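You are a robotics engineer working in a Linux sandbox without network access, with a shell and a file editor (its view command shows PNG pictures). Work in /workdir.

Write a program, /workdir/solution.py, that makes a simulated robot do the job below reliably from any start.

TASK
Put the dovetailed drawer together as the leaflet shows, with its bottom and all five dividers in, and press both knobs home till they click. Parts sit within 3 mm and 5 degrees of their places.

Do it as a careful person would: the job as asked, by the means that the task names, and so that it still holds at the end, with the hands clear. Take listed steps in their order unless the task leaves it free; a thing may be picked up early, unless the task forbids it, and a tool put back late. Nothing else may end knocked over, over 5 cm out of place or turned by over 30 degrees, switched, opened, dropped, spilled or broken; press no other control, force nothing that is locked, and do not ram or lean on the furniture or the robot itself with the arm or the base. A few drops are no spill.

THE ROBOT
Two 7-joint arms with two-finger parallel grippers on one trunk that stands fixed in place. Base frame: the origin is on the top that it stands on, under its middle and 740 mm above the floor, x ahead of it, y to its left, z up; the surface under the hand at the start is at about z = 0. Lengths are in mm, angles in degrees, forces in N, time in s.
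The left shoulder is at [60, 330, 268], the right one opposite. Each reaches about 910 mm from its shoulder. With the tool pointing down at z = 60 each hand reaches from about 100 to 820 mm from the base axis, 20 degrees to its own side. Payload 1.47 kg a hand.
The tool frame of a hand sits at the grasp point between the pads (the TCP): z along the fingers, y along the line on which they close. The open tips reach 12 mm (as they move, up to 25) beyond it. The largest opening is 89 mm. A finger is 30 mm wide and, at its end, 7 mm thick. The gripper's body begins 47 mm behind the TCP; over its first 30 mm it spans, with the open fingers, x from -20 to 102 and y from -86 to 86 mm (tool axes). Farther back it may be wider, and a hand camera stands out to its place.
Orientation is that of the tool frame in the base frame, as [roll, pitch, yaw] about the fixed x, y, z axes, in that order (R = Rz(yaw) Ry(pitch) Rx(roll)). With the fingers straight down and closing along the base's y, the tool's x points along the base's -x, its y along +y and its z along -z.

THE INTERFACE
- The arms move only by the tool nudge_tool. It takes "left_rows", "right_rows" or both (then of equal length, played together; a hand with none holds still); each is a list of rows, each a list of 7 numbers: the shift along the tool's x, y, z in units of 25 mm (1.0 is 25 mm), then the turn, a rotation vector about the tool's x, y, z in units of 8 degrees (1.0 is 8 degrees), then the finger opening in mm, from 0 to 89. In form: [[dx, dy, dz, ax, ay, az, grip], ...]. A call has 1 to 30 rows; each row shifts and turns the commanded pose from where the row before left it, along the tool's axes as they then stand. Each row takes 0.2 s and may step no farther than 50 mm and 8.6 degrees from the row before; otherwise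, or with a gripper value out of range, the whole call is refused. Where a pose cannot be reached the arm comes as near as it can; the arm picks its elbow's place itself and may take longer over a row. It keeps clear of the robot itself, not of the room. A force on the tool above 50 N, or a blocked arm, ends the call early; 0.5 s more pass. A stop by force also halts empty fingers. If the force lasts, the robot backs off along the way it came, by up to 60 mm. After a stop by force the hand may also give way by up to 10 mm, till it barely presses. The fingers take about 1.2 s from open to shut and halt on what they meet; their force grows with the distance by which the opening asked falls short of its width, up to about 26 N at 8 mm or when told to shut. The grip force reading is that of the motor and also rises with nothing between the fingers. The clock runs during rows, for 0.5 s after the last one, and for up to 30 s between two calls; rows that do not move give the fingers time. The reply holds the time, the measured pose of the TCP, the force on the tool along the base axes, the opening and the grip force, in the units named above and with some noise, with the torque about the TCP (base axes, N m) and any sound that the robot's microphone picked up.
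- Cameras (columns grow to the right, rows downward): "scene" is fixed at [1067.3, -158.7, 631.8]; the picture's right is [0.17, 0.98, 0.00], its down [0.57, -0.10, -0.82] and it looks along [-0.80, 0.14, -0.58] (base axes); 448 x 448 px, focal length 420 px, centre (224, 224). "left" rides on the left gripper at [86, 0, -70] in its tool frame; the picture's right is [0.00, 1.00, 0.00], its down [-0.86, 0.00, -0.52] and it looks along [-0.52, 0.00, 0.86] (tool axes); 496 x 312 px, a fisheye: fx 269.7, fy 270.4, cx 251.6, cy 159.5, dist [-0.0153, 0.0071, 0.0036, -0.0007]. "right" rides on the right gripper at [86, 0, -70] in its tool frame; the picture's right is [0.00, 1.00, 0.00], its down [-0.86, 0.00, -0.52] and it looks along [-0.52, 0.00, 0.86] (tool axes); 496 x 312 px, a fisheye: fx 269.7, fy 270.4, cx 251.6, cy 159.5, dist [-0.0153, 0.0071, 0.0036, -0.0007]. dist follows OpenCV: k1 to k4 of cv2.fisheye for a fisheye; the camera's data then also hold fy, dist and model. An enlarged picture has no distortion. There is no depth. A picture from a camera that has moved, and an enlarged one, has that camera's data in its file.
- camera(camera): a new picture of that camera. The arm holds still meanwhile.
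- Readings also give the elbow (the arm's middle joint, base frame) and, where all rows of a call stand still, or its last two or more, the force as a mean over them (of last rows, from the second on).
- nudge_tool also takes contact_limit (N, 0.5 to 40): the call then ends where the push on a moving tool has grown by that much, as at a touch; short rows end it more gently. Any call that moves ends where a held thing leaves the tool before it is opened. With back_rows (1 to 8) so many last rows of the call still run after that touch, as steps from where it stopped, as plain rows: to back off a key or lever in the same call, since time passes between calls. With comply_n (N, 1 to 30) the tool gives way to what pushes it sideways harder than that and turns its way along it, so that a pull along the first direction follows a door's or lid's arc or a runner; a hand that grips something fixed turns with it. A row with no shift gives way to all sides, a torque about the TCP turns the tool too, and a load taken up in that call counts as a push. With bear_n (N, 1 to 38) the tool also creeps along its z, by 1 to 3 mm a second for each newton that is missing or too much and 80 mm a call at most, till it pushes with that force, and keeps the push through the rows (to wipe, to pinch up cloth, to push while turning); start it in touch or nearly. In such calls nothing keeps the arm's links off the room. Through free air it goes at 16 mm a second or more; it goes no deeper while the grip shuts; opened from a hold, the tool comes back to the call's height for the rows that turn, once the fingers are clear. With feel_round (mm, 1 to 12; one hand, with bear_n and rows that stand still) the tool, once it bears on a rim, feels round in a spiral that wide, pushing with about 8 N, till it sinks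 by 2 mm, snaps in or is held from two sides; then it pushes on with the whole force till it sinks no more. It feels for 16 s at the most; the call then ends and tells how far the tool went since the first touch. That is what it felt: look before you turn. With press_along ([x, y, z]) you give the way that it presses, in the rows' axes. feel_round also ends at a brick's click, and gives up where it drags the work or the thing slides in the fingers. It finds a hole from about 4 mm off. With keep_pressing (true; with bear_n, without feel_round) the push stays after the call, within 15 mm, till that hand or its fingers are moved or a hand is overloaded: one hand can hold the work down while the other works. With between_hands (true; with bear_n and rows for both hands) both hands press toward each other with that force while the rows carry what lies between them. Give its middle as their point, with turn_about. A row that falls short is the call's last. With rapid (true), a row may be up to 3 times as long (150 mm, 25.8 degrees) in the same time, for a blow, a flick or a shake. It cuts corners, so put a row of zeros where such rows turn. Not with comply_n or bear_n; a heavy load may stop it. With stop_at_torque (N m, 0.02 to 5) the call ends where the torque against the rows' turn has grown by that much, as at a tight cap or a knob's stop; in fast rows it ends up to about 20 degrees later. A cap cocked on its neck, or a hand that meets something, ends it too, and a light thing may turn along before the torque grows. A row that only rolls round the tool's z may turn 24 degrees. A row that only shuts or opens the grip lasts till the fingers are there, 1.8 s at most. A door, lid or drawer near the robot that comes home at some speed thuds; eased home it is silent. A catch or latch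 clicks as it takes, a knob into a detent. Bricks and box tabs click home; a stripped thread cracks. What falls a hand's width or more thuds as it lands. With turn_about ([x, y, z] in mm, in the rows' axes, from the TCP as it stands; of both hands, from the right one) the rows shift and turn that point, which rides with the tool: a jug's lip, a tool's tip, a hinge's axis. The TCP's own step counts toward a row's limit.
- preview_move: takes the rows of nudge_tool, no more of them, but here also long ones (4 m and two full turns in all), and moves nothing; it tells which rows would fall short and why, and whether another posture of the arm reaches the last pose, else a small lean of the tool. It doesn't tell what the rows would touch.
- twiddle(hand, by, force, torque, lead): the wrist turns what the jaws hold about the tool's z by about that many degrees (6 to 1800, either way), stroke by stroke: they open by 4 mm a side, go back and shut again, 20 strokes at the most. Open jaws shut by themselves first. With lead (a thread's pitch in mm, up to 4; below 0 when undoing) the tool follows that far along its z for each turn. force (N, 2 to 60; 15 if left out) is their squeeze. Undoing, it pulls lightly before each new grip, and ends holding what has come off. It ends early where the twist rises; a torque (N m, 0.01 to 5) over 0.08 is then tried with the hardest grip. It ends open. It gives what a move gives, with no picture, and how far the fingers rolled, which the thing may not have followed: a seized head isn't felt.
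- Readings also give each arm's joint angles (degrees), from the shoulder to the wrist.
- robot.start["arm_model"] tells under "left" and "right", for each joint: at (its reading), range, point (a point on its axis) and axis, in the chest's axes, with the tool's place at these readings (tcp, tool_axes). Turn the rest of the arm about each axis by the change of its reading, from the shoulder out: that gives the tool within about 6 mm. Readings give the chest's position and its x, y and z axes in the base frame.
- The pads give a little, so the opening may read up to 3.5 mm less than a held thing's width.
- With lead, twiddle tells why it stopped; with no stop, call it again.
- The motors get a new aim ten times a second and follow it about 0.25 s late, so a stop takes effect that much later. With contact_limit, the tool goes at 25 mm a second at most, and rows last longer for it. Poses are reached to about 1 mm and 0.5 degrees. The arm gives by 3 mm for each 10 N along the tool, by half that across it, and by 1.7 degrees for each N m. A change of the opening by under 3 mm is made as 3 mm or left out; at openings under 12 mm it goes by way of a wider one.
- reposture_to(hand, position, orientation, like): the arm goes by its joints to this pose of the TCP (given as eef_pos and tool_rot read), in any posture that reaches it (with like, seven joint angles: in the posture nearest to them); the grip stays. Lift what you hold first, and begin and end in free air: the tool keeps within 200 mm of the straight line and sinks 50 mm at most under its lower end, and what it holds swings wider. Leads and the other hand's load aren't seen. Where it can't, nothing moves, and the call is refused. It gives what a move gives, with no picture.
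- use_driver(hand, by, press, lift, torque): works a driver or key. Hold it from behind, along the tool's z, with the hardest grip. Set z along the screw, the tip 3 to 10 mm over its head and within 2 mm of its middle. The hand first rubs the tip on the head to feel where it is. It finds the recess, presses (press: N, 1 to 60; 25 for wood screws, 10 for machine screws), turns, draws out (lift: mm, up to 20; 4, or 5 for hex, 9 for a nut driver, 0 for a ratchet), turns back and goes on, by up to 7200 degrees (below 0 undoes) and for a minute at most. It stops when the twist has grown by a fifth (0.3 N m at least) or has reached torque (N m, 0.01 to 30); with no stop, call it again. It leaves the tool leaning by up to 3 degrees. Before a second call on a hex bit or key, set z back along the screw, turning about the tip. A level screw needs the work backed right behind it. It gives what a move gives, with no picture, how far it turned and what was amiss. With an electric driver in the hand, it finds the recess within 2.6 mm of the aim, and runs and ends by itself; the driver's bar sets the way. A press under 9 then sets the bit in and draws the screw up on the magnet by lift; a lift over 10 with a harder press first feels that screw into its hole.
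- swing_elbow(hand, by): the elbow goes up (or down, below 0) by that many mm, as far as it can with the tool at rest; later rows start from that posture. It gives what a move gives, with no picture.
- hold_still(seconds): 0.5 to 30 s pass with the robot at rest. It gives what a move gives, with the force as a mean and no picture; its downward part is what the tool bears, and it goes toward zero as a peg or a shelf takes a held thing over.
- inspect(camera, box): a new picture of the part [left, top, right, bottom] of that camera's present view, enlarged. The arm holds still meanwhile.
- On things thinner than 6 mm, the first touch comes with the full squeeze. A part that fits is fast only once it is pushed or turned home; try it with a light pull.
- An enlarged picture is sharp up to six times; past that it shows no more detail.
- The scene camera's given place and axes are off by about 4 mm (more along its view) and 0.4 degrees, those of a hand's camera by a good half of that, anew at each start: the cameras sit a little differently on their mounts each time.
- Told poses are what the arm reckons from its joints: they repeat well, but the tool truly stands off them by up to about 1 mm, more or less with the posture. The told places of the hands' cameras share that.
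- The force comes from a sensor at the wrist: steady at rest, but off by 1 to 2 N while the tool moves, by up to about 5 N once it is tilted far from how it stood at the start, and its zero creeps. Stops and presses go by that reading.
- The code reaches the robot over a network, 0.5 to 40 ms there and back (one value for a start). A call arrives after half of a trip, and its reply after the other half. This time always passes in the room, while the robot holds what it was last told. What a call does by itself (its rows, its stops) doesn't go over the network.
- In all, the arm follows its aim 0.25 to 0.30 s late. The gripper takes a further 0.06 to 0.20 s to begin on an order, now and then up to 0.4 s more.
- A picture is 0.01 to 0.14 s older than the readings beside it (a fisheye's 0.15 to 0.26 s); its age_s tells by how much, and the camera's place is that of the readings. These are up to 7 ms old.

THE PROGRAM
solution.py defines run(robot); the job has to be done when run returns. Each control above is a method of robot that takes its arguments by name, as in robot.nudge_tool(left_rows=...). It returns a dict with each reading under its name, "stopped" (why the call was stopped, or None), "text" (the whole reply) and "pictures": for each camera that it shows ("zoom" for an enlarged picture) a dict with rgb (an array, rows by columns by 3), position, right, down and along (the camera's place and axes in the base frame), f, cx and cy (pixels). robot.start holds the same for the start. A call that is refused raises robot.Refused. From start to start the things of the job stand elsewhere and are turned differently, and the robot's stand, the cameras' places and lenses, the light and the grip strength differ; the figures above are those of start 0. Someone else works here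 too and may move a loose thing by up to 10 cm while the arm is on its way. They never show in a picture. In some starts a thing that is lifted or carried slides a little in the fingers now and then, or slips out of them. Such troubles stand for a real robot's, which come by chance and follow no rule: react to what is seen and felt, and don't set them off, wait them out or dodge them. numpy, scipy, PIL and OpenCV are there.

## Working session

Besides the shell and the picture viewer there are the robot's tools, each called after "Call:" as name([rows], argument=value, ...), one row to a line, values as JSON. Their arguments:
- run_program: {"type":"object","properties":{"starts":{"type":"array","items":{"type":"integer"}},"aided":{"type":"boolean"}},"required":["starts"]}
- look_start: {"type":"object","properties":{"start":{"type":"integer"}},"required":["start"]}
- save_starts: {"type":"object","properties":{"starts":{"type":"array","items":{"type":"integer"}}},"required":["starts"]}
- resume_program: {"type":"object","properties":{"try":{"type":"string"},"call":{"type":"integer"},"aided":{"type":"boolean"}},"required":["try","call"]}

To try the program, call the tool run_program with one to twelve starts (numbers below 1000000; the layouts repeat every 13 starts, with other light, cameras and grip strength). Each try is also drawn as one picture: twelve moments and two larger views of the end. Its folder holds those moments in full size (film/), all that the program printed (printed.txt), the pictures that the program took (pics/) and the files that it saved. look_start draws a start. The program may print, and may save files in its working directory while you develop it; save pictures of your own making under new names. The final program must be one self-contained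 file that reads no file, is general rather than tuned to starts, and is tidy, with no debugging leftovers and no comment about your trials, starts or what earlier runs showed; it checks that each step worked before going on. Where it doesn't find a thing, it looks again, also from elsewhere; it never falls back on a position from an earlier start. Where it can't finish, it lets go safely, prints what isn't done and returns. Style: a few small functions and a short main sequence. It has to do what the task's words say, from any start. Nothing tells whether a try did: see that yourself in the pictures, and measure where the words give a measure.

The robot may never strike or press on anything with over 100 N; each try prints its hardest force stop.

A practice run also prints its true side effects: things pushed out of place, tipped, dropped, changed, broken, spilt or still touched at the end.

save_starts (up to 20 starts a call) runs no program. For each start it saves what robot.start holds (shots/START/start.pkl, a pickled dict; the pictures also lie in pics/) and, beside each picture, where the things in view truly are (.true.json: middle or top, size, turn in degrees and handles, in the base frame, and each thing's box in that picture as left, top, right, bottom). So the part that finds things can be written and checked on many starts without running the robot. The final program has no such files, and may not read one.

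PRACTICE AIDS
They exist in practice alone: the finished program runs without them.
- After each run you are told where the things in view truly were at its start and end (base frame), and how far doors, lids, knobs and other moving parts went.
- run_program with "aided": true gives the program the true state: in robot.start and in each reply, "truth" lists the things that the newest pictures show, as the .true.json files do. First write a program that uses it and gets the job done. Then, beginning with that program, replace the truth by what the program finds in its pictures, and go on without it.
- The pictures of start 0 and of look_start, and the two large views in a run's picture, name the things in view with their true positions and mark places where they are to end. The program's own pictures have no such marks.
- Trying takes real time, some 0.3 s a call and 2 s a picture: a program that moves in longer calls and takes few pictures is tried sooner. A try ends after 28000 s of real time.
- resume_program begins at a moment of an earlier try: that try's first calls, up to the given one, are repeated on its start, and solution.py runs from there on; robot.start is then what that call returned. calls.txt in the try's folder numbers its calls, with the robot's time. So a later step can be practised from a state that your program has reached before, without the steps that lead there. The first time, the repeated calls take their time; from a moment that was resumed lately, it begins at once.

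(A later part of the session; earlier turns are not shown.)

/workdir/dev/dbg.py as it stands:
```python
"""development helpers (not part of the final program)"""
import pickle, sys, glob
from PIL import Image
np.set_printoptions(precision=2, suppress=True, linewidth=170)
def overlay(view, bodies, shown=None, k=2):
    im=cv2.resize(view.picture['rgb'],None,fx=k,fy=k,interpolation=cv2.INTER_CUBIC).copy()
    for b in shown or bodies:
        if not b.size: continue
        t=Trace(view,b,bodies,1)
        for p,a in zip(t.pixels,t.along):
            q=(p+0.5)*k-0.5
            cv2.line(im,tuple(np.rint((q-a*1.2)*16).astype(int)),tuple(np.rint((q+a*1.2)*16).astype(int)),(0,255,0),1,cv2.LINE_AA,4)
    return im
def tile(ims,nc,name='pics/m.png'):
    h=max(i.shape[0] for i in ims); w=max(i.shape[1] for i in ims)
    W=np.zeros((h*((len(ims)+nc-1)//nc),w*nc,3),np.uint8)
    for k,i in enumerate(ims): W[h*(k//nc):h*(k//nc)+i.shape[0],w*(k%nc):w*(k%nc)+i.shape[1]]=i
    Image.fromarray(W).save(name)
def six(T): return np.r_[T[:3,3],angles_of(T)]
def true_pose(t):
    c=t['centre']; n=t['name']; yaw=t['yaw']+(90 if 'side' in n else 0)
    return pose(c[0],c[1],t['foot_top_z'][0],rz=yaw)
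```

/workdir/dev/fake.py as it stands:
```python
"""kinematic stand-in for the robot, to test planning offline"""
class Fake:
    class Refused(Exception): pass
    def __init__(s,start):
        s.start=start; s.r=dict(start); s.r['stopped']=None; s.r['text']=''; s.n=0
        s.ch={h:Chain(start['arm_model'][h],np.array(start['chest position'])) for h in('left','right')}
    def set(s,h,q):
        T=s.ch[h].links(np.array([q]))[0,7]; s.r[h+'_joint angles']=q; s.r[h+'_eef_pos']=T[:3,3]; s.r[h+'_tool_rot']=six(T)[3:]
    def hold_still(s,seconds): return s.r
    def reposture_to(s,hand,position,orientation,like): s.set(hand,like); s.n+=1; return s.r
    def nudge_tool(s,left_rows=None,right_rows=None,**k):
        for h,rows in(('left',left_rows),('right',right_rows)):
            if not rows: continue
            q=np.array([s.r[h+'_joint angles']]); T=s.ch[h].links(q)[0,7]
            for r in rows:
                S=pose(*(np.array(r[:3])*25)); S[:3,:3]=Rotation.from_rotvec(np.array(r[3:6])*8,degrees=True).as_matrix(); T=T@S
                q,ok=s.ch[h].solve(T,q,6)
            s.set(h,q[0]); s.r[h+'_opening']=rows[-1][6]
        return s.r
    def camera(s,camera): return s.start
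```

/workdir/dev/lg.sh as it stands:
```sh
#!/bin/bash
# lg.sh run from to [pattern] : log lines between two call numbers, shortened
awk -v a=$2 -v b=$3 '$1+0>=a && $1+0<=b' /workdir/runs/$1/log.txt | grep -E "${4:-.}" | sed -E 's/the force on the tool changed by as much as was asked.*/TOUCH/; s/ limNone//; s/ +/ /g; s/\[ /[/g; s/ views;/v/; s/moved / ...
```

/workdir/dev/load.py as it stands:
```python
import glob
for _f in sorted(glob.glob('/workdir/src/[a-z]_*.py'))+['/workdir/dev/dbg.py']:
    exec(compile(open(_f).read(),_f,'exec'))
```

```bash
cd /workdir && cat dev/rf.py && W=250 dev/lg.sh 027_start43 470 545 'FIT|      [a-z]' | cut -c1-200 | head -5; awk '$1+0>=495 && $1+0<=551' runs/027_start43/log.txt | grep -vE 'nudge|repos' | cut -c1-230; python3 dev/rf.py 027_start43 47
```

```text
"""replay of logged fits: Replay(run).at(i) -> views,bodies,free,search"""
import os; os.environ['OPENBLAS_NUM_THREADS']='1'
exec(open('/workdir/dev/load.py').read()); exec(open('/workdir/dev/fake.py').read())
class Replay:
    def __init__(s,d):
        s.d=glob.glob(f'/workdir/runs/{d}')[0]; s.cell=Cell(Fake(pickle.load(open(s.d+'/start.pkl','rb')))); s.kit=Kit(); s.cell.parts=s.kit.parts
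        s.B=s.kit.parts+[s.kit.drawer]+[x for a in s.cell.arms for x in(a.hand,a.camera,a.witness)]; s.F=pickle.load(open(s.d+'/fits.pkl','rb'))
        calls=[l.split() for l in open(s.d+'/calls.txt')]; shots=[int(c[0]) for c in calls if c[3] in('camera','inspect')]
        fs=sorted((f for f in glob.glob(s.d+'/pics/*.png') if '/000_' not in f),key=lambda f:int(os.path.basename(f).split('_')[0]))
        if 'runs/018' in s.d:
            ref=[int(l.split()[0]) for l in open(s.d+'/log.txt') if 'REFUSED' in l]
            for r in ref: shots=[n+(n>=r) for n in shots]
        shots=shots[-len(fs):]; s.files={f"{n:03d}_{os.path.basename(f)[:-4].split('_')[1]}":f for n,f in zip(shots,fs)}
    def set(s,snap):
        for b,(T,p,pv,bx) in zip(s.B,snap): b.local,b.parent,b.pivot,b.boxes=T,None if p is None else s.B[p],pv,bx
    def pic(s,p): return dict(p,rgb=np.array(Image.open(s.files[p['file']]).convert('RGB')))
    def at(s,i,when='after'):
        f=s.F[i]; s.set(f[when])
        return [View(s.pic(p),s.B[c],{s.B[h]:T for h,T in H.items()}) for p,c,H in f['views']],s.cell.bodies,{s.B[k]:u for k,u in f['free'].items()},f['search']
if __name__=='__main__':
    os.path.exists('pics/m.png') and os.remove('pics/m.png')
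    R=Replay(sys.argv[1]); ims=[]
    for i in map(int,sys.argv[2:]):
        V,B,free,_=R.at(i); sh=[b for b in B if len(b.points) and any(b.rides(f) for f in free)]
        ims+=[overlay(v,B,sh,1) for v in V]
    tile(ims,min(3,len(ims)))
476 623s FIT#36 6v drawer: [0.1 -0.1 0. -0. -0. -0.1]; witness: [0.1 -0.1 -0.1 -0. -0. 0. ]; left side: [0. -0. -0.1 0. -0.1 0.1]; right side: [0. 0. -0.1 0.1 -0.1 0.1]; bottom: [0.1 -0.1 -0.1 0.1 -0.
476 623s front 0.95 err [1.3 -0.5 0.1] yaw -0.5 tilt 130
476 623s left side 0.67 err [0.6 -1.7 1. ] yaw -0.7 tilt 38
476 623s right side 0.83 err [-0.7 -0.8 1.5] yaw 0.2 tilt 38
476 623s bottom 0.93 err [1.2 -0.8 -0.1] yaw -0.4 tilt 38
500 638s FIT#40 4 views; drawer: moved [ 0.1  0.3  0.1 -0.1 -0.1  0. ]; witness: moved [-0.5 -0.2 -0.3 -0.2  0.1  0.1]; left side: moved [ 0.   0.  -1.8 -0.  -0.7  0.2]; right side: moved [ 0.  -0.  -0.2  0.   0.   0.1]; bottom: m
500 638s        front 0.98 err [ 1.5 -0.6  0.6] yaw -0.2 tilt 130
500 638s        left side 0.74 err [-0.6 -1.3  3.4] yaw 0.1 tilt 41
500 638s        right side 0.89 err [ 0.3 -0.6  0.7] yaw 0.3 tilt 38
500 638s        bottom 0.91 err [ 0.  -0.3  1.6] yaw 0.0 tilt 39
500 638s LEFT bottom 145.0 [  1.3 145.4  -1.1   1.4 145.3   0.2   0.9 144.8  -0.9   0.7 144.8  -1.2]
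501 643s FEEL 145.0 144.5 [1.2 3.1 1. ]
502 648s FEEL 145.0 144.4 [0.8 2.4 0.3]
503 653s FEEL 145.0 143.9 [1.3 3.5 1.1]
505 660s FEEL 145.0 143.7 [1.  3.5 1.1]
514 663s FIT#41 6 views; drawer: moved [ 0.2  0.1  0.   0.4 -0.1 -0.5]; witness: moved [ 1.1 -0.6  1.1  0.2 -0.2  0.3]; left side: moved [-0.  -0.  -0.4  0.2  0.1  0.2]; right side: moved [ 0.   0.   0.1 -0.1  1.2  0.5]; bottom: m
514 663s        front 1.00 err [ 1.2 -0.4 -0. ] yaw -0.7 tilt 130
514 663s        left side 0.57 err [-0.2 -1.   3.7] yaw 0.6 tilt 41
514 663s        right side 0.59 err [-0.5 -1.1  2.4] yaw 0.0 tilt 39
514 663s        bottom 0.88 err [-0.8 -1.4  1.2] yaw -0.8 tilt 39
514 663s FIT#42 6 views; drawer: moved [ 0.2  1.1 -0.3 -0.1 -0.2 -0.7]; witness: moved [-0.6  1.7  1.1 -0.5 -0.1  0.5]; left side: moved [-0.   0.  -3.   0.3 -0.4 -0.6]; right side: moved [-0.  -0.  -1.6 -2.9 -0.1 -0.2]; bottom: m
514 663s        front 0.94 err [ 1.   0.9 -0.3] yaw -1.0 tilt 130
514 663s        left side 0.38 err [ 1.3 -2.2  0.7] yaw -0.8 tilt 41
514 663s        right side 0.88 err [-0.1 -1.1  1.5] yaw -1.1 tilt 39
514 663s        bottom 0.90 err [ 1.6 -0.2  2.6] yaw -0.7 tilt 39
514 663s FIT#43 6 views; drawer: moved [-0.   0.2 -0.1  0.  -0.   0.1]; witness: moved [-0.4  0.1 -0.4 -0.2  0.   0.2]; left side: moved [-0.  -0.  -1.3 -0.  -1.   0.4]; right side: moved [ 0.   0.   0.1  0.1  0.  -0.1]; bottom: m
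514 663s        front 0.91 err [ 1.   1.1 -0.3] yaw -0.9 tilt 130
514 663s        left side 0.55 err [ 0.9 -1.5  0.5] yaw -0.2 tilt 41
514 663s        right side 0.87 err [ 0.4 -1.1  1.5] yaw -1.1 tilt 39
514 663s        bottom 0.91 err [ 2.9 -0.3  4. ] yaw -0.8 tilt 39
528 672s FIT#44 6 views; drawer: moved [ 0.3 -1.2  0.4 -0.9  0.   0.3]; witness: moved [-0.  -0.9  0.4 -0.   0.1 -0.2]; left side: moved [ 0.  -0.   0.7 -0.2  0.3 -0. ]; right side: moved [ 0.  -0.  -0.3  0.1 -0.9 -0.1]; bottom: m
528 672s        front 0.96 err [1.5 0.1 0.5] yaw -0.7 tilt 130
528 672s        left side 0.55 err [ 0.5 -2.1  4.5] yaw -0.8 tilt 38
528 672s        right side 0.80 err [ 0.2 -1.   1.1] yaw -0.8 tilt 38
528 672s        bottom 0.90 err [ 2.6 -0.4  3.6] yaw -0.7 tilt 39
528 672s FIT#45 6 views; drawer: moved [ 0.4  0.3  0.  -0.9 -0.1  0. ]; witness: moved [-1.  -0.7  1.5  0.4 -0.1 -0.3]; left side: moved [ 0.  -0.  -1.   0.6  1.1  1.4]; right side: moved [ 0.  -0.  -0.4 -0.2 -1.   0.1]; bottom: m
528 672s        front 0.96 err [1.4 1.6 0.2] yaw -1.0 tilt 130
528 672s        left side 0.82 err [ 2.6 -1.   1.2] yaw 0.7 tilt 38
528 672s        right side 0.80 err [ 1.1 -1.   1. ] yaw -0.9 tilt 38
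528 672s        bottom 0.91 err [ 1.8 -0.8  4.5] yaw -0.7 tilt 39
528 672s FIT#46 6 views; drawer: moved [ 0.   0.3 -0.1 -0.1 -0.  -0.1]; witness: moved [-0.1 -0.1  0.3  0.1 -0.1 -0. ]; left side: moved [ 0.  -0.  -0.1  0.  -0.2 -0.1]; right side: moved [ 0.  -0.  -0.1 -0.  -0.2  0. ]; bottom: m
528 672s        front 0.96 err [1.4 1.9 0.2] yaw -1.1 tilt 130
528 672s        left side 0.81 err [ 3.  -1.2  1.1] yaw 0.5 tilt 38
528 672s        right side 0.78 err [ 1.3 -1.   0.9] yaw -0.9 tilt 38
528 672s        bottom 0.91 err [ 1.8 -0.9  5.2] yaw -0.7 tilt 39
538 678s FIT#47 6 views; drawer: moved [-0.4  0.5 -0.4 -0.   0.2 -0.1]; witness: moved [-0.4  0.   0.5 -0.  -0.1  0.1]; left side: moved [0.  0.  0.1 0.  0.  0.3]; right side: moved [ 0.  -0.   0.  -0.1  0.1 -0.1]; bottom: moved [
538 678s        front 0.94 err [ 1.1  2.5 -0.3] yaw -1.0 tilt 130
538 678s        left side 0.84 err [ 3.6 -0.5  0.9] yaw 0.9 tilt 38
538 678s        right side 0.80 err [ 1.2 -1.   0.9] yaw -1.0 tilt 38
538 678s        bottom 0.90 err [ 2.6 -1.7  6.1] yaw -0.5 tilt 37
545 685s LEFT bottom 144.2 [0.4 0.3 0.1]
551 687s FIT#48 4 views; drawer: moved [ 0.4 -2.3  0.7 -0.2  0.1 -0. ]; witness: moved [ 2.2 -0.1 -0.4  0.1 -0.2  0.1]; left side: moved [ 0.   0.  -0.6  0.  -0.4 -0.5]; right side: moved [ 0.   0.  -0.1 -0.1 -0.   0.2]; bottom: m
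551 687s        front 0.98 err [1.4 0.2 0.4] yaw -0.4 tilt 130
551 687s        left side 0.91 err [ 0.9 -1.1  1.3] yaw -0.2 tilt 38
551 687s        right side 0.84 err [-0.4 -1.3  1.4] yaw -0.2 tilt 38
551 687s        bottom 0.93 err [ 2.8 -1.2  5.6] yaw -1.2 tilt 37
551 687s LEFT bottom 145.7 [ -2.  148.1  -0.2  -4.6 148.   -0.1   0.4 143.4  -0.4  -0.5 143.5  -1.1]
```

View /workdir/pics/m.png

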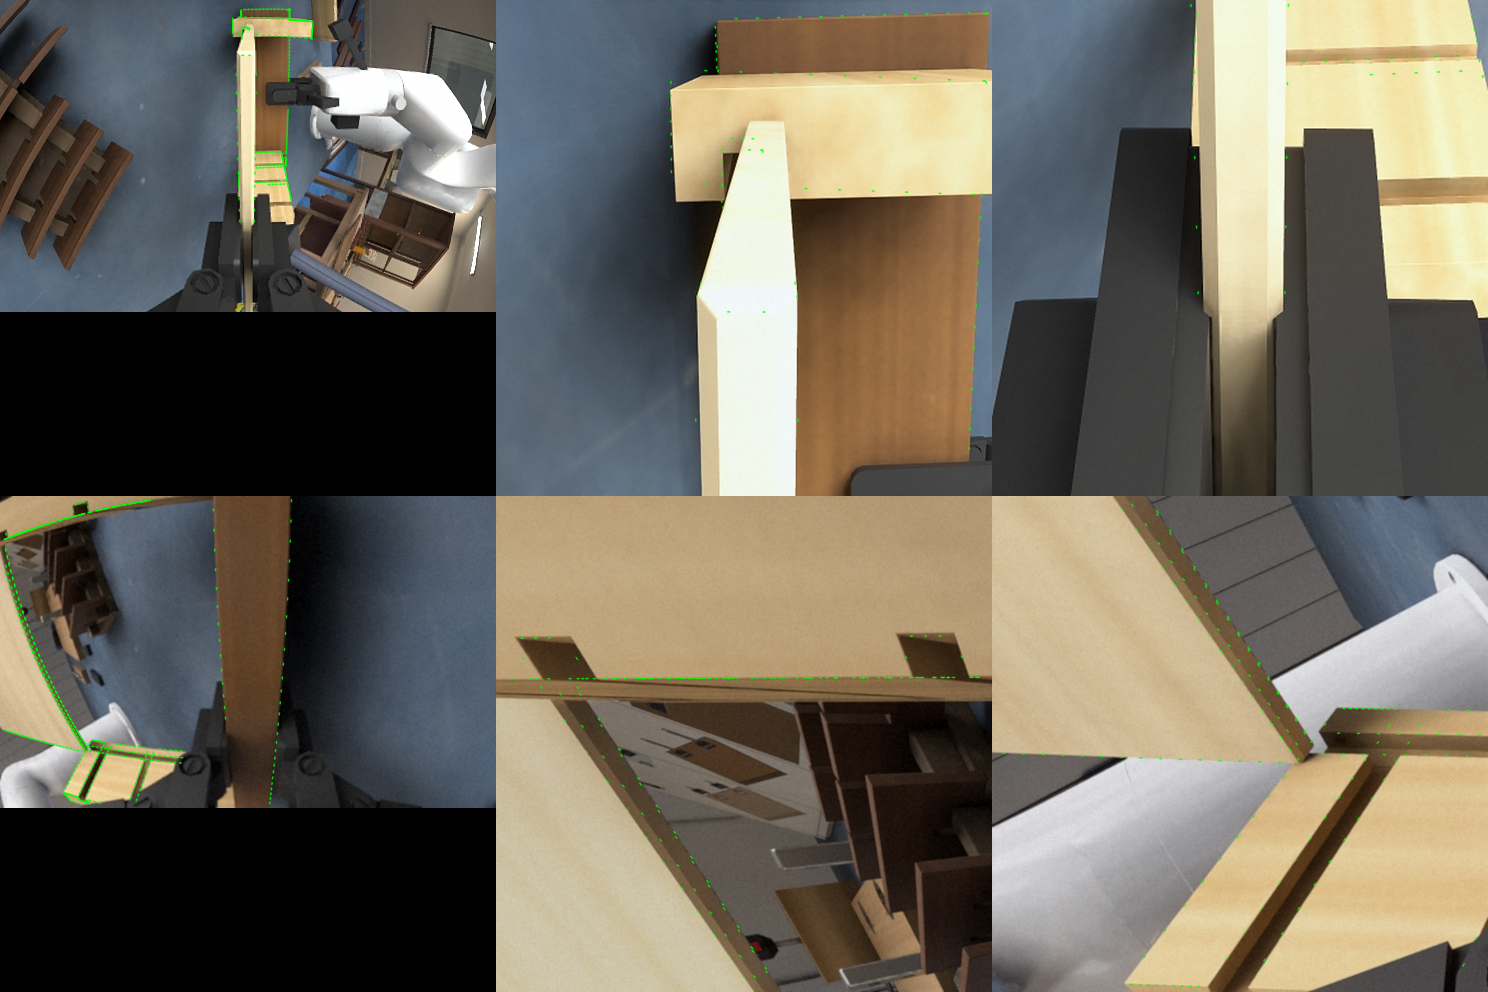

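```bash
cd /workdir && for s in 40 41 42 43 44; do echo == $s; awk '/>> slide_in/{c++} /<< hand_over|<< pick/{if(c)p=1} p&&/LEFT|FEEL|PROUD|Setback/' runs/027_start$s/log.txt | grep -m9 . | cut -c1-150; done
```

```text
== 40
446 591s LEFT bottom 141.4 [ 0.1 -2.6  0.8]
452 593s LEFT bottom 142.1 [ -1.6 143.   -0.3  -1.2 143.    1.1  -0.6 141.3  -6.1   0.7 141.  -10.9]
453 598s FEEL 142.1 141.8 [ 0.4 -3.5  0.6]
454 603s FEEL 142.1 141.9 [ 0.2 -2.6  0.5]
455 608s FEEL 142.1 141.9 [ 0.5 -3.   0.3]
457 616s FEEL 142.1 141.7 [ 0.1 -3.5  0.2]
484 653s LEFT bottom 11.5 [ 3.7 -3.   2.7]
491 655s LEFT bottom 2.8 [-1.9 -2.2  8.6  2.8 -2.3  9.2 -2.3  7.8 -3.2 -7.6  7.6 -5.7]
533 716s LEFT bottom 13.9 [ 1.7 -2.2  0.6]
== 41
411 542s LEFT bottom 145.5 [ 1.5  1.4 -1.7]
416 544s LEFT bottom 145.1 [ -0.9 144.6   0.4  -1.7 144.6   0.7   1.2 145.7  -0.7   2.4 145.5  -4.5]
417 549s FEEL 145.1 119.6 [ 0.8 -1.2 -0.3]
421 572s LEFT bottom 1.1 [ 2.5  0.8 -1.4]
428 574s LEFT bottom 0.8 [ 1.   0.6  1.6 -0.7  0.5 -0.3  1.   1.1  1.8 -0.6  0.9 -0.7]
438 582s PROUD bottom [ 0.1 -0.2]
500 647s LEFT back 48.9 [1.6 0.8 0.8]
508 649s LEFT back 49.0 [ 0.2 -1.1 49.1  0.1 -1.  49.1  0.9 -1.3 49.   0.9 -1.2 49. ]
509 654s FEEL 49.0 46.9 [1.5 0.9 0. ]
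== 42
477 679s LEFT bottom 0.7 [ 1.  -2.6 -1.7]
484 681s LEFT bottom -0.8 [-0.7 -0.6 -0.4 -0.5 -0.5  0.9 -0.7 -1.1  0.6 -0.4 -1.1 -0. ]
494 687s PROUD bottom [-9.8 -7.8]
553 760s LEFT back -0.1 [ 0.1 -0.2  0.6]
560 762s LEFT back -0.2 [-0.4 -0.5 -0.2 -0.3 -0.6 -0.2 -0.2 -0.1 -0.3 -0.1 -0.2 -0.3]
570 769s PROUD back [-0.3 -0.6]
620 820s LEFT long divider 30.2 [ 0.  -0.3  0.8]
628 822s LEFT long divider 22.3 [ 1.2  0.8 22.3  1.2  0.  22.2  1.8  0.2 22.4  1.7 -0.5 22.3]
629 830s FEEL 22.3 21.7 [-0.9  0.8  3. ]
== 43
494 636s LEFT bottom 145.1 [ 0.2  0.3 -0.2]
500 638s LEFT bottom 145.0 [  1.3 145.4  -1.1   1.4 145.3   0.2   0.9 144.8  -0.9   0.7 144.8  -1.2]
501 643s FEEL 145.0 144.5 [1.2 3.1 1. ]
502 648s FEEL 145.0 144.4 [0.8 2.4 0.3]
503 653s FEEL 145.0 143.9 [1.3 3.5 1.1]
505 660s FEEL 145.0 143.7 [1.  3.5 1.1]
545 685s LEFT bottom 144.2 [0.4 0.3 0.1]
551 687s LEFT bottom 145.7 [ -2.  148.1  -0.2  -4.6 148.   -0.1   0.4 143.4  -0.4  -0.5 143.5  -1.1]
552 692s FEEL 145.7 144.2 [0.7 2.9 1.6]
== 44
406 596s Setback: the fingers meet something on their way to the bottom. @406
509 710s LEFT bottom 131.9 [1.9 1.9 0.2]
515 712s LEFT bottom 141.8 [ 10.7 144.6  -2.8   7.1 144.2   3.6  30.6 136.3  -8.6  45.7 135.4  -5.9]
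516 718s FEEL 141.8 140.6 [1.5 3.3 1.3]
517 723s FEEL 141.8 140.0 [1.8 2.9 1. ]
518 728s FEEL 141.8 139.6 [1.9 4.2 1.5]
519 731s LEFT bottom 131.2 [2.1 1.8 0.2]
525 733s LEFT bottom 130.3 [ 13.5 131.4  -0.7  11.1 130.9   6.8  33.1 126.1  -9.1  50.6 124.9  -5.5]
526 740s FEEL 130.3 129.7 [1.7 2.7 0.3]
```

```bash
cd /workdir && awk '$1+0>=440 && $1+0<=500' runs/027_start43/log.txt | grep -vE 'repos' | sed -E 's/ +/ /g; s/\[ /[/g; s/moved //g; s/limNone //' | cut -c1-260
```

```text
440 604s nudge r n21 pos [251.2 -109.6 48.8] rot [-139.8 -0.1 -15.2] F [0.2 -0.9 1.6] M [0.1, 0.14, 0.16] o 18.0 
448 606s FIT#29 6 views; drawer: [1.1 -0.3 1.3 0. -0.1 -0.1]; witness: [1.7 0.3 -1.9 0.3 -0.1 -0. ]; left side: [0. 0. -0.5 0.1 -0.5 -0.7]; right side: [0. -0. 0.1 0.1 -0.1 -0.1]; bottom: [0.6 -0.3 0.9 -0.1 -0.4 -0. ];
448 606s front 0.79 err [1.6 0.4 0.1] yaw -0.4 tilt 130
448 606s left side 0.63 err [0.7 -1.9 1.1] yaw -0.9 tilt 38
448 606s right side 0.81 err [0.9 -0.9 1.6] yaw 0.1 tilt 38
448 606s bottom 0.93 err [0.2 0.1 0.4] yaw 0.2 tilt 40
448 606s FIT#30 6 views; drawer: [1.2 0.6 1.4 1.7 -0. -0.4]; witness: [-0.2 -0.3 -1.3 0.2 -0. 0.1]; left side: [0. 0. -0.7 0.4 1. -0.7]; right side: [0. -0. 0. 0.1 1.5 0.2]; bottom: [0.9 -0.4 0.4 0.1 -0.5 0.1];
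448 606s front 0.98 err [1.6 0.4 -0.1] yaw -0.6 tilt 130
448 606s left side 0.68 err [1.8 -2.4 1.2] yaw -1.3 tilt 38
448 606s right side 0.81 err [1. -0.9 1.5] yaw 0.1 tilt 38
448 606s bottom 0.96 err [0.1 -0.3 1. ] yaw 0.1 tilt 40
448 606s FIT#31 6 views; drawer: [-0. -0.2 0. 0.2 0. 0. ]; witness: [0.4 0.4 -0.2 0.1 -0. -0.1]; left side: [0. 0. -0. 0.1 0.2 0.1]; right side: [-0. 0. 0.1 -0. 0.2 -0.1]; bottom: [-0. 0. 0.6 -0. -0. -0. ];
448 606s front 0.97 err [1.6 0.1 -0.1] yaw -0.6 tilt 130
448 606s left side 0.70 err [1.5 -2.3 1.2] yaw -1.2 tilt 38
448 606s right side 0.82 err [0.9 -0.9 1.5] yaw 0.1 tilt 38
448 606s bottom 0.96 err [0.2 -0.2 0.4] yaw 0.1 tilt 40
456 611s FIT#32 6 views; drawer: [-0.1 -0.4 -0.1 -0.3 0. 0. ]; witness: [-0.2 0.7 -0.4 0.2 0.1 -0.1]; left side: [0. -0. 0.1 0.1 -0.2 0.2]; right side: [0. 0. -0.1 -0.1 -0.3 0. ]; bottom: [-0.1 -0. 0.8 -0.1 0. -0. ];
456 611s front 0.95 err [1.5 -0.2 -0.1] yaw -0.5 tilt 130
456 611s left side 0.70 err [1.1 -1.9 1.1] yaw -0.9 tilt 38
456 611s right side 0.87 err [0.5 -0.7 1.3] yaw 0.2 tilt 38
456 611s bottom 0.97 err [0.2 -0.1 -0.5] yaw 0.1 tilt 40
457 613s nudge l n2 pos [344.9 150.9 210.6] rot [128.6 0.1 -15.1] F [0.7 -0.6 -0.4] M [0.06, 0.0, -0.06] o 4.9 
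465 615s FIT#33 6 views; drawer: [-0.2 -0.3 0.3 -0.2 0.1 0.1]; witness: [-0.3 -0.2 -0. -0.1 0.2 0.1]; left side: [0. 0. -0.1 0. 0.1 0. ]; right side: [-0. -0. -0.4 -0. -0.3 -0.1]; bottom: [-0.3 -0.1 -0.1 0.1 0.1 0.1];
465 615s front 0.95 err [1.3 -0.5 0.1] yaw -0.4 tilt 130
465 615s left side 0.66 err [0.6 -1.7 1. ] yaw -0.7 tilt 38
465 615s right side 0.82 err [0.3 -0.5 1. ] yaw 0.2 tilt 38
465 615s bottom 0.93 err [0.6 -0.1 0.1] yaw -0.2 tilt 39
465 615s FIT#34 6 views; drawer: [-0.2 -0.4 0.3 -0.2 0.1 0.1]; witness: [-0.2 0. -0.2 -0. 0.2 -0. ]; left side: [-0. -0. -0.3 -0.1 -0. 0. ]; right side: [0. -0. -0.3 -0. -0.2 -0.1]; bottom: [-0.8 -0.1 -0.4 0.1 0.3 0.1];
465 615s front 0.95 err [1.3 -0.5 0.1] yaw -0.4 tilt 130
465 615s left side 0.65 err [0.5 -1.6 1. ] yaw -0.7 tilt 38
465 615s right side 0.82 err [0.3 -0.5 1. ] yaw 0.2 tilt 38
465 615s bottom 0.94 err [0.8 -0.1 0.3] yaw -0.0 tilt 39
465 615s FIT#35 6 views; drawer: [-0. -0.1 0. -0.2 0. -0. ]; witness: [-0.2 0.1 -0.3 0. 0.1 0. ]; left side: [-0. 0. 0.1 0. -0.2 0. ]; right side: [0. -0. -0.6 0. -0.5 0. ]; bottom: [-0.1 -0. -0. -0. 0. 0. ];
465 615s front 0.95 err [1.3 -0.5 0.2] yaw -0.4 tilt 130
465 615s left side 0.66 err [0.5 -1.6 1. ] yaw -0.7 tilt 38
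465 615s right side 0.82 err [0.1 -0.5 0.7] yaw 0.2 tilt 38
465 615s bottom 0.94 err [0.8 -0.1 0.3] yaw -0.0 tilt 39
466 619s nudge l n1 pos [341.6 141.6 202.5] rot [128.3 0.2 -15.3] F [0.4 0.1 0. ] M [0.03, -0.01, -0.03] o 4.9 
467 620s nudge l n1 pos [342.7 141. 202.1] rot [128.3 0.2 -15.3] F [0.2 -0.2 -0.1] M [0.05, -0.02, -0.02] o 4.9 
468 620s nudge l n1 pos [342.2 142.5 203. ] rot [128.3 0.2 -15.3] F [0.4 -0.3 -0.3] M [0.03, 0.0, -0.04] o 4.9 
476 623s FIT#36 6 views; drawer: [0.1 -0.1 0. -0. -0. -0.1]; witness: [0.1 -0.1 -0.1 -0. -0. 0. ]; left side: [0. -0. -0.1 0. -0.1 0.1]; right side: [0. 0. -0.1 0.1 -0.1 0.1]; bottom: [0.1 -0.1 -0.1 0.1 -0. 0.1];
476 623s front 0.95 err [1.3 -0.5 0.1] yaw -0.5 tilt 130
476 623s left side 0.67 err [0.6 -1.7 1. ] yaw -0.7 tilt 38
476 623s right side 0.83 err [-0.7 -0.8 1.5] yaw 0.2 tilt 38
476 623s bottom 0.93 err [1.2 -0.8 -0.1] yaw -0.4 tilt 38
476 623s FIT#37 6 views; drawer: [0.1 -0.4 -0. -0.3 -0. 0.2]; witness: [0. -0.1 -0.2 -0.1 -0.2 0.2]; left side: [-0. -0. -0.2 -0.3 -0.4 -0. ]; right side: [-0. -0. 0. 0.1 -0.3 -0.2]; bottom: [0.5 0. -1. 0.1 -0.2 -0. ];
476 623s front 0.96 err [1.3 -0.7 0.1] yaw -0.2 tilt 130
476 623s left side 0.73 err [-0.1 -1.3 0.9] yaw -0.5 tilt 38
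476 623s right side 0.79 err [-0.4 -0.8 1.6] yaw 0.2 tilt 38
476 623s bottom 0.92 err [1. -0.6 0.9] yaw -0.4 tilt 38
476 623s FIT#38 6 views; drawer: [-0. -0.4 -0.1 -0.8 0. 0.2]; witness: [-0.5 0.1 -0. -0. -0.1 0. ]; left side: [0. 0. 0.1 -0.1 -0.7 0. ]; right side: [0. -0. -0.5 0. -1. -0.2]; bottom: [-0.1 0.1 -0.8 -0. 0.1 -0.1];
476 623s front 0.96 err [1.3 -0.7 0.2] yaw -0.1 tilt 130
476 623s left side 0.92 err [-0.7 -1. 0.9] yaw -0.2 tilt 38
476 623s right side 0.80 err [-0.5 -0.8 1.3] yaw 0.2 tilt 38
476 623s bottom 0.91 err [1. -0.5 1.7] yaw -0.3 tilt 38
477 626s nudge l n1 pos [340.1 140. 201.7] rot [128.3 0.1 -15.3] F [0.4 -0.2 -0.5] M [0.0, 0.0, -0.03] o 4.9 
478 627s nudge l n1 pos [341.3 140.4 200.9] rot [128.3 0.2 -15.3] F [-0.1 -0.4 -0.1] M [0.07, -0.05, 0.01] o 4.9 
479 628s nudge l n1 pos [341.1 140.3 201. ] rot [128.3 0.2 -15.3] F [0.3 -0.1 -0.3] M [0.01, -0.01, -0.02] o 4.9 
487 630s FIT#39 6 views; drawer: [-0. -0. -0.2 -0.3 -0. -0. ]; witness: [-0.2 -0.2 0.3 -0. 0. -0. ]; left side: [0. 0. -0. -0. -0.2 0. ]; right side: [0. 0. -0.2 0. -0.3 0. ]; bottom: [-0.1 0. -0. 0. 0. -0. ];
487 630s front 0.97 err [1.4 -0.5 0. ] yaw -0.1 tilt 130
487 630s left side 0.93 err [-0.6 -1. 0.7] yaw -0.2 tilt 38
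487 630s right side 0.82 err [-0.4 -0.8 1. ] yaw 0.2 tilt 38
487 630s bottom 0.92 err [0.2 -0.6 1.8] yaw -0.3 tilt 38
488 631s nudge l n1 pos [341. 140.3 200.8] rot [128.2 -0.3 -15.3] F [0.5 -0.2 -0.3] M [0.03, 0.01, -0.05] o 4.9 
489 631s nudge l n1 pos [340.1 140.7 201.7] rot [128.2 -0.4 -15.3] F [0.4 -0.3 -0.2] M [0.05, -0.01, -0.04] o 4.9 
490 632s nudge l n1 pos [340.2 140.6 200. ] rot [128.2 -0.3 -15.3] F [0.3 -0.3 -0.1] M [0.05, -0.02, -0.02] o 4.9 
491 633s nudge l n1 pos [341. 140.1 201. ] rot [128.2 -0.4 -15.3] F [0.6 -0.2 0.1] M [0.06, 0.0, -0.05] o 4.9 
492 634s nudge l n1 pos [340. 140.5 200.6] rot [128.2 -0.3 -15.3] F [0.3 -0.2 -0.2] M [0.02, -0.01, -0.03] o 4.9 
493 634s nudge l n1 pos [340.8 139.9 201.8] rot [128.2 -0.4 -15.3] F [0. -0.4 0.1] M [0.08, -0.05, 0.0] o 4.9 
494 636s nudge l n30 lim5 pos [340.6 138.6 200. ] rot [128.4 -0.7 -14.9] F [0.2 0.3 -0.2] M [0.05, -0.08, -0.01] o 5.2 stopped in row 6 (left hand): the force on the tool changed by as much as was asked; the commanded pose now lies on the row's line, as far al
494 636s LEFT bottom 145.1 [0.2 0.3 -0.2]
500 638s FIT#40 4 views; drawer: [0.1 0.3 0.1 -0.1 -0.1 0. ]; witness: [-0.5 -0.2 -0.3 -0.2 0.1 0.1]; left side: [0. 0. -1.8 -0. -0.7 0.2]; right side: [0. -0. -0.2 0. 0. 0.1]; bottom: [0.5 0.1 -0.2 -0. -0.2 -0. ];
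500 638s front 0.98 err [1.5 -0.6 0.6] yaw -0.2 tilt 130
500 638s left side 0.74 err [-0.6 -1.3 3.4] yaw 0.1 tilt 41
500 638s right side 0.89 err [0.3 -0.6 0.7] yaw 0.3 tilt 38
500 638s bottom 0.91 err [0. -0.3 1.6] yaw 0.0 tilt 39
500 638s LEFT bottom 145.0 [1.3 145.4 -1.1 1.4 145.3 0.2 0.9 144.8 -0.9 0.7 144.8 -1.2]
```

```bash
cd /workdir && for s in 39 40 41 42 43 44; do echo == $s; grep -E 'LEFT|FEEL|PROUD|Setback|KNOB' runs/027_start$s/log.txt | grep -v bottom | awk '$1+0<1110' | sed -E 's/ +/ /g; s/\[ /[/g; s/ [0-9]+s / /' | awk '/LEFT/ && NF<10 {next} {print}' | grep -vE 'FEEL 1[0-4][0-9]\.' | cut -c1-110 | head -42; done
```

```text
== 39
253 Setback: the left arm is refused its way. @253
254 Setback: the left arm is refused its way. @254
273 Setback: the left arm is refused its way. @273
443 Setback: the left arm is refused its way. @443
614 Setback: the left arm is refused its way. @614
789 Setback: the left arm is refused its way. @789
987 LEFT left side 0.2 [-0.6 0.1 0.2 -0.5 0.2 0.3 -0.4 0.1 0.1 -0.3 0.2 0.2]
997 PROUD left side [0.1 -0. ]
1061 LEFT right side 0.0 [-0.3 0. 0.2 -0.5 0.1 0.1 -0.4 0. -0.1 -0.6 0.1 -0.2]
1071 PROUD right side [0.2 0.3]
1087 Setback: the right arm is refused its way. @1087
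== 40
252 LEFT left side -0.6 [-0.7 -0.1 -0.3 -0.6 0.1 -0.3 -0.8 -0.1 -0.9 -0.7 0.1 -0.8]
262 PROUD left side [-0. -0.4]
327 LEFT right side -0.1 [0.1 -0.2 0.2 -0.2 -0.1 0.1 -0.7 -0.2 -0.4 -1. -0.1 -0.5]
337 PROUD right side [0.1 -0. ]
542 FEEL 6.5 6.9 [1.5 -2.1 1. ]
543 FEEL 6.5 7.4 [1.4 -1.8 1.3]
544 FEEL 6.5 8.4 [1.4 -2.1 0.7]
546 FEEL 6.5 9.1 [1.2 -2.6 1.7]
936 Setback: the drawer is not to be seen. @936
== 41
228 LEFT left side 0.3 [0.6 0.6 0.5 0.5 0.7 0.5 0.3 0.6 0.2 0.1 0.7 0.1]
238 PROUD left side [-0. -0.5]
298 LEFT right side -0.0 [-0.7 -0. 0.3 -0.7 0.2 0.3 -1.1 -0. -0.4 -1.2 0.2 -0.4]
308 PROUD right side [0.2 -0.2]
508 LEFT back 49.0 [0.2 -1.1 49.1 0.1 -1. 49.1 0.9 -1.3 49. 0.9 -1.2 49. ]
509 FEEL 49.0 46.9 [1.5 0.9 0. ]
519 LEFT back -0.7 [0.4 1. -1.2 0.1 0.8 -1.1 0.3 0.3 -0.4 -0. 0.2 -0.3]
529 PROUD back [-0.3 -0.3]
590 LEFT long divider -0.1 [-0.2 0.1 -0.1 -0.2 -0.4 -0.1 0.1 0.3 -0.1 0.1 -0.2 -0.2]
600 PROUD long divider [-0. -0.1]
665 LEFT long divider 0.1 [-0.1 0.6 0.2 -0.2 0.5 0.2 0.2 0.7 -0.1 0.2 0.5 -0.1]
675 PROUD long divider [-0. -0.2]
734 LEFT short divider -0.1 [0.3 0. -0.1 -0.3 -1.5 -0.1 0.2 0. -0.1 0.1 -1.5 -0.1]
744 PROUD short divider [0. -0.]
786 Setback: the left arm is refused its way. @786
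833 LEFT short divider 19.1 [0.2 1. 19.2 0.5 1. 19.2 -0.2 1. 19. 0. 1. 19. ]
834 FEEL 19.1 19.1 [0.9 0.6 1.7]
835 FEEL 19.1 8.2 [1. 0.5 0.5]
844 LEFT short divider -0.8 [-1.3 0.6 -0.6 -1.4 0.8 -0.7 -0.2 0.6 -1. -0.3 0.8 -1. ]
854 PROUD short divider [-0.3 -0.2]
916 LEFT short divider 19.7 [0.3 -1.4 19.5 -0.2 -1.5 19.4 0.5 -1.4 19.9 0. -1.5 19.9]
917 FEEL 19.7 11.4 [1.2 0.6 1. ]
926 LEFT short divider 0.5 [-0.3 -1. 0.7 -0.5 -0.9 0.7 -0.9 -1. 0.3 -1.1 -0.9 0.3]
936 PROUD short divider [0.2 -0.2]
991 LEFT knob 10.7 [0.3 -10.6 -0.4 0.2 -10.8 -0.4 0.3 -10.6 -0.3 0.2 -10.8 -0.4]
998 LEFT knob 10.1 [0.1 -10.1 -0.2 0.1 -10.2 -0.2 0.1 -10.1 -0.1 0.2 -10.2 -0. ]
1005 LEFT knob 4.6 [0.2 -4.5 0.2 0.1 -4.7 0.1 0.1 -4.5 0.2 0. -4.7 0.2]
1036 LEFT knob 9.0 [0. -8.9 -0.1 0.1 -9. -0.1 0. -8.9 -0.1 0.1 -9. -0. ]
1043 LEFT knob 1.6 [0.6 -1.4 0.6 0.6 -1.8 0.5 0.6 -1.4 0.8 0.5 -1.8 0.7]
1064 KNOB 24 snap [-6.8 -0. 0.1] [-0.4 -2.1 0.8] [0.9 -1.9 2.2]
1070 Setback: the knob is not in its seat. @1070
== 42
230 Setback: the left arm is refused its way. @230
287 LEFT left side -0.2 [-0.3 -0.2 -0.1 -0.2 -0. -0. 0.6 -0.2 -0.4 0.7 -0. -0.4]
297 PROUD left side [-0. -0.3]
357 LEFT right side 0.0 [-0.1 -0.2 0.1 -0.3 -0.1 0.1 0.4 -0.2 0. 0.2 -0.1 -0. ]
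367 PROUD right side [0.2 0.2]
560 LEFT back -0.2 [-0.4 -0.5 -0.2 -0.3 -0.6 -0.2 -0.2 -0.1 -0.3 -0.1 -0.2 -0.3]
570 PROUD back [-0.3 -0.6]
628 LEFT long divider 22.3 [1.2 0.8 22.3 1.2 0. 22.2 1.8 0.2 22.4 1.7 -0.5 22.3]
629 FEEL 22.3 21.7 [-0.9 0.8 3. ]
630 FEEL 22.3 21.4 [1.3 -1. 0.9]
631 FEEL 22.3 21.0 [0.5 -1.3 3.6]
633 FEEL 22.3 20.5 [-0.2 -2.7 1.8]
668 LEFT long divider 7.1 [-2.5 -0.4 6.5 -2.3 -0.3 6.5 -2. -1.2 7.7 -1.8 -1.1 7.7]
669 FEEL 7.1 6.7 [-0.3 1. 3.6]
670 FEEL 7.1 6.7 [2.1 -0.4 0.8]
671 FEEL 7.1 6.7 [0.5 -1. 3.6]
673 FEEL 7.1 6.8 [1.2 -1.6 3.5]
718 LEFT long divider 2.1 [-4.5 -2. 4.4 -5.5 -2. 4.3 -3.7 0.4 -0.1 -4.7 0.4 -0.1]
728 PROUD long divider [1.9 0.2]
787 LEFT long divider -0.3 [0.5 0.2 -0.4 0.5 0. -0.4 -0.4 -0.1 -0.1 -0.4 -0.2 -0.1]
797 PROUD long divider [-0.2 -0.1]
856 LEFT short divider 44.4 [-0.4 -0.3 44.7 -0.3 -1.4 44.7 -1.2 -0.3 44.2 0.2 -1.4 44.2]
857 FEEL 44.4 41.5 [0.2 0.3 -0.5]
866 LEFT short divider 39.9 [-0.4 0.5 39.8 -0. -0.8 39.9 -1.4 0.4 39.9 0.2 -0.8 39.9]
867 FEEL 39.9 39.4 [-0.8 -0.1 3.8]
868 FEEL 39.9 38.8 [-1.3 0.1 3.6]
869 FEEL 39.9 38.6 [-1.3 0.1 3.9]
871 FEEL 39.9 38.9 [-1.9 -0.2 3.3]
909 LEFT short divider 44.6 [-0.4 -0.7 44.7 -0.3 -1.9 44.7 -0.7 -0.7 44.6 0.8 -1.9 44.6]
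910 FEEL 44.6 40.4 [-0.1 0.3 0.8]
919 LEFT short divider 40.0 [0. -0.6 40.1 0.3 -1.9 40.1 -0.3 -0.6 39.9 1.5 -1.9 39.9]
920 FEEL 40.0 39.4 [-0.7 0.1 3.1]
921 FEEL 40.0 39.1 [-1.5 0.3 3.9]
922 FEEL 40.0 39.0 [-1.1 0.3 1.7]
924 FEEL 40.0 39.1 [-1.2 0. 3.2]
961 LEFT short divider 44.4 [-0.3 -0.6 44.1 -0.2 -2. 44.1 -1. -0.6 44.7 0.6 -2. 44.7]
962 FEEL 44.4 42.6 [-0.4 0.3 2.8]
963 FEEL 44.4 39.6 [-0.2 0.4 1.6]
972 LEFT short divider 39.6 [-0.6 -0.7 39.4 -0.4 -2.2 39.4 -1.2 -0.7 39.9 0.5 -2.2 39.9]
973 FEEL 39.6 39.2 [-0.5 0.2 3.3]
974 FEEL 39.6 38.9 [-1.5 0.2 3.9]
975 FEEL 39.6 38.9 [-0.6 0.1 1.2]
== 43
286 LEFT left side -0.1 [-0.7 0.8 -0.3 -0.7 0.6 -0.3 -0.7 0.8 0.1 -0.8 0.6 0.1]
296 PROUD left side [-0. -0.]
364 LEFT right side 0.1 [0.2 0.1 0.2 0.4 0.2 0.3 -0.2 0.1 -0.2 0. 0.2 -0.1]
374 PROUD right side [0.1 -0.2]
== 44
263 LEFT left side 0.0 [-0.5 0. 0. -0.6 0. 0. -0.7 0. 0. -0.7 0. 0. ]
273 PROUD left side [0.1 -0.5]
347 LEFT right side 0.3 [-0.3 0.3 0.4 -0.3 0.4 0.4 -0.5 0.3 0.2 -0.5 0.4 0.2]
357 PROUD right side [0.3 0.2]
```

```bash
cd /workdir && awk '$1+0>=590 && $1+0<=634' runs/027_start42/log.txt | grep -vE 'repos| (front|left side|right side|bottom|back) [01]' | sed -E 's/ +/ /g; s/\[ /[/g; s/moved //g; s/limNone //; s/(left|right) side: [^;]*;//g' | cut -c1-200; grep -E "^(61[0-9]|62[0-9]) .*FIT" runs/027_start42/log.txt | cut -c1-20
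```

```text
590 791s nudge r n4 pos [319.4 215.9 187.8] rot [179.6 0.1 57.4] F [0.2 0. -0.9] M [0.01, 0.02, 0.0] o 4.8 
590 791s << pick right long divider 
595 797s FIT#52 1 views; drawer: [1.3 -0.6 -0.5 -0. 0. 0. ];   long divider: [0.2 0.2 0.3 0. 0.1 0. ];
595 797s long divider 1.00 err [0.2 0.7 -1.2] yaw 0.4 tilt 1
596 798s nudge r n3 pos [253.5 -57.6 125.5] rot [-179.9 0.2 -164.6] F [0.4 0. 0.1] M [0.0, 0.07, 0.0] o 4.8 
597 799s nudge l n1 pos [350.1 329.9 400.2] rot [-179.9 0.1 179.9] F [0.2 -0.2 -0.2] M [0.03, 0.01, -0.02] o 0.0 
609 809s FIT#53 6 views; drawer: [-0.3 -0. -0.1 -0. -0. 0. ]; witness: [-0.1 0.2 0.7 0.1 0.1 -0. ];   long divider: [0.3 -0.4 -0.8 0.3 0.1 0.4];
609 809s long divider 0.85 err [-0.1 -0.2 -0.2] yaw 0.0 tilt 0
610 812s nudge r n1 pos [254.5 -56.9 112.7] rot [179.6 0.1 -164.1] F [0.5 0.1 -0.2] M [-0.02, 0.07, 0.0] o 4.8 
618 814s FIT#54 6 views; drawer: [-0.3 -0. 0.2 -0. 0. -0.1]; witness: [0.3 0.5 -0.1 0.1 0. 0.1];   long divider: [-0. 0.1 0.2 0.1 -0.1 -0.1];
618 814s long divider 0.91 err [0.5 -0.4 -0.1] yaw -0.4 tilt 0
619 815s nudge r n1 pos [254.6 -57. 112.9] rot [179.6 0.1 -164.1] F [0.4 0.2 -0.2] M [-0.03, 0.06, 0.0] o 4.8 
620 820s nudge r n30 lim5 pos [255.1 -56.9 89.2] rot [179.6 0.4 -164.3] F [0. -0.3 0.8] M [-0.05, 0.06, -0.02] o 4.8 stopped in row 23 (right hand): the force on the tool changed by as much as was ask
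620 820s LEFT long divider 30.2 [0. -0.3 0.8]
628 822s FIT#55 6 views; drawer: [-0.1 -0.1 -0.4 0. -0. 0.1]; witness: [-1.2 -0.7 1. -0.1 0.1 0. ];   long divider: [1.3 0.1 7.6 0. 0.3 -0.1];
628 822s long divider 0.58 err [-1.1 -0.1 -11.5] yaw -0.5 tilt 9
628 822s FIT#56 6 views; drawer: [-0.1 -0. -0.4 0. 0. 0.1]; witness: [-1.4 -0.8 1. -0.1 0.1 0. ];   long divider: [1.3 0.1 7.9 0.8 0.3 -0.2];
628 822s long divider 0.58 err [-1.1 -0.1 -11.8] yaw -0.4 tilt 9
628 822s FIT#57 6 views; drawer: [0. -0. -0. 0. 0. 0.]; witness: [-0.3 -0. -0.1 -0. 0.1 0. ];   long divider: [0.4 0. 0.2 0.3 -0.1 -0.1];
628 822s long divider 0.62 err [-1.4 -0.1 -12. ] yaw -0.4 tilt 9
628 822s LEFT long divider 22.3 [1.2 0.8 22.3 1.2 0. 22.2 1.8 0.2 22.4 1.7 -0.5 22.3]
629 830s nudge r n16 pos [255.2 -57.4 88.4] rot [179.7 0.5 -164.2] F [-0.9 0.8 3. ] M [0.08, -0.24, 0.04] o 5.3 
629 830s FEEL 22.3 21.7 [-0.9 0.8 3. ]
630 835s nudge r n23 pos [255.2 -57.4 88.2] rot [179.8 0.4 -164.3] F [1.3 -1. 0.9] M [0.0, -0.16, -0.02] o 5.3 
630 835s FEEL 22.3 21.4 [1.3 -1. 0.9]
631 840s nudge r n24 pos [255.5 -57.2 87.8] rot [179.8 0.4 -164.3] F [0.5 -1.3 3.6] M [-0.03, -0.17, 0.04] o 5.3 
631 840s FEEL 22.3 21.0 [0.5 -1.3 3.6]
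632 846s nudge r n30 pos [255.2 -57.6 87.3] rot [179.8 0.4 -164.4] F [1.7 -2.5 3.3] M [0.04, -0.17, -0.01] o 5.3 
633 847s nudge r n1 pos [255.1 -57.2 87.3] rot [179.9 0.3 -164.4] F [-0.2 -2.7 1.8] M [0.04, -0.17, -0.07] o 4.8 
633 847s FEEL 22.3 20.5 [-0.2 -2.7 1.8]
634 850s nudge r n9 pos [256.6 -55.7 120.4] rot [178.5 0.2 -164.3] F [0.3 0.4 -0.1] M [-0.05, 0.05, 0.0] o 5.3 
618 814s FIT#54 6 vi
628 822s FIT#55 6 vi
628 822s FIT#56 6 vi
628 822s FIT#57 6 vi
```

```bash
cd /workdir && grep -m3 reposture runs/027_start39/calls.txt | cut -c1-400; cat dev/load.py dev/fake.py; grep -c REFUSED runs/02*/log.txt
```

```text
7 6.8 s reposture_to
8 8.7 s reposture_to
9 10.6 s reposture_to
import glob
for _f in sorted(glob.glob('/workdir/src/[a-z]_*.py'))+['/workdir/dev/dbg.py']:
    exec(compile(open(_f).read(),_f,'exec'))
"""kinematic stand-in for the robot, to test planning offline"""
class Fake:
    class Refused(Exception): pass
    def __init__(s,start):
        s.start=start; s.r=dict(start); s.r['stopped']=None; s.r['text']=''; s.n=0
        s.ch={h:Chain(start['arm_model'][h],np.array(start['chest position'])) for h in('left','right')}
    def set(s,h,q):
        T=s.ch[h].links(np.array([q]))[0,7]; s.r[h+'_joint angles']=q; s.r[h+'_eef_pos']=T[:3,3]; s.r[h+'_tool_rot']=six(T)[3:]
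    def hold_still(s,seconds): return s.r
    def reposture_to(s,hand,position,orientation,like): s.set(hand,like); s.n+=1; return s.r
    def nudge_tool(s,left_rows=None,right_rows=None,**k):
        for h,rows in(('left',left_rows),('right',right_rows)):
            if not rows: continue
            q=np.array([s.r[h+'_joint angles']]); T=s.ch[h].links(q)[0,7]
            for r in rows:
                S=pose(*(np.array(r[:3])*25)); S[:3,:3]=Rotation.from_rotvec(np.array(r[3:6])*8,degrees=True).as_matrix(); T=T@S
                q,ok=s.ch[h].solve(T,q,6)
            s.set(h,q[0]); s.r[h+'_opening']=rows[-1][6]
        return s.r
    def camera(s,camera): return s.start
runs/021_start34/log.txt:5
runs/022_start27/log.txt:0
runs/023_start27/log.txt:0
runs/023_start28/log.txt:0
runs/023_start29/log.txt:0
runs/024_start27/log.txt:0
runs/024_start28/log.txt:0
runs/024_start29/log.txt:0
runs/026_start28/log.txt:2
runs/027_start39/log.txt:43
runs/027_start40/log.txt:11
runs/027_start41/log.txt:4
runs/027_start42/log.txt:16
runs/027_start43/log.txt:0
runs/027_start44/log.txt:0
```

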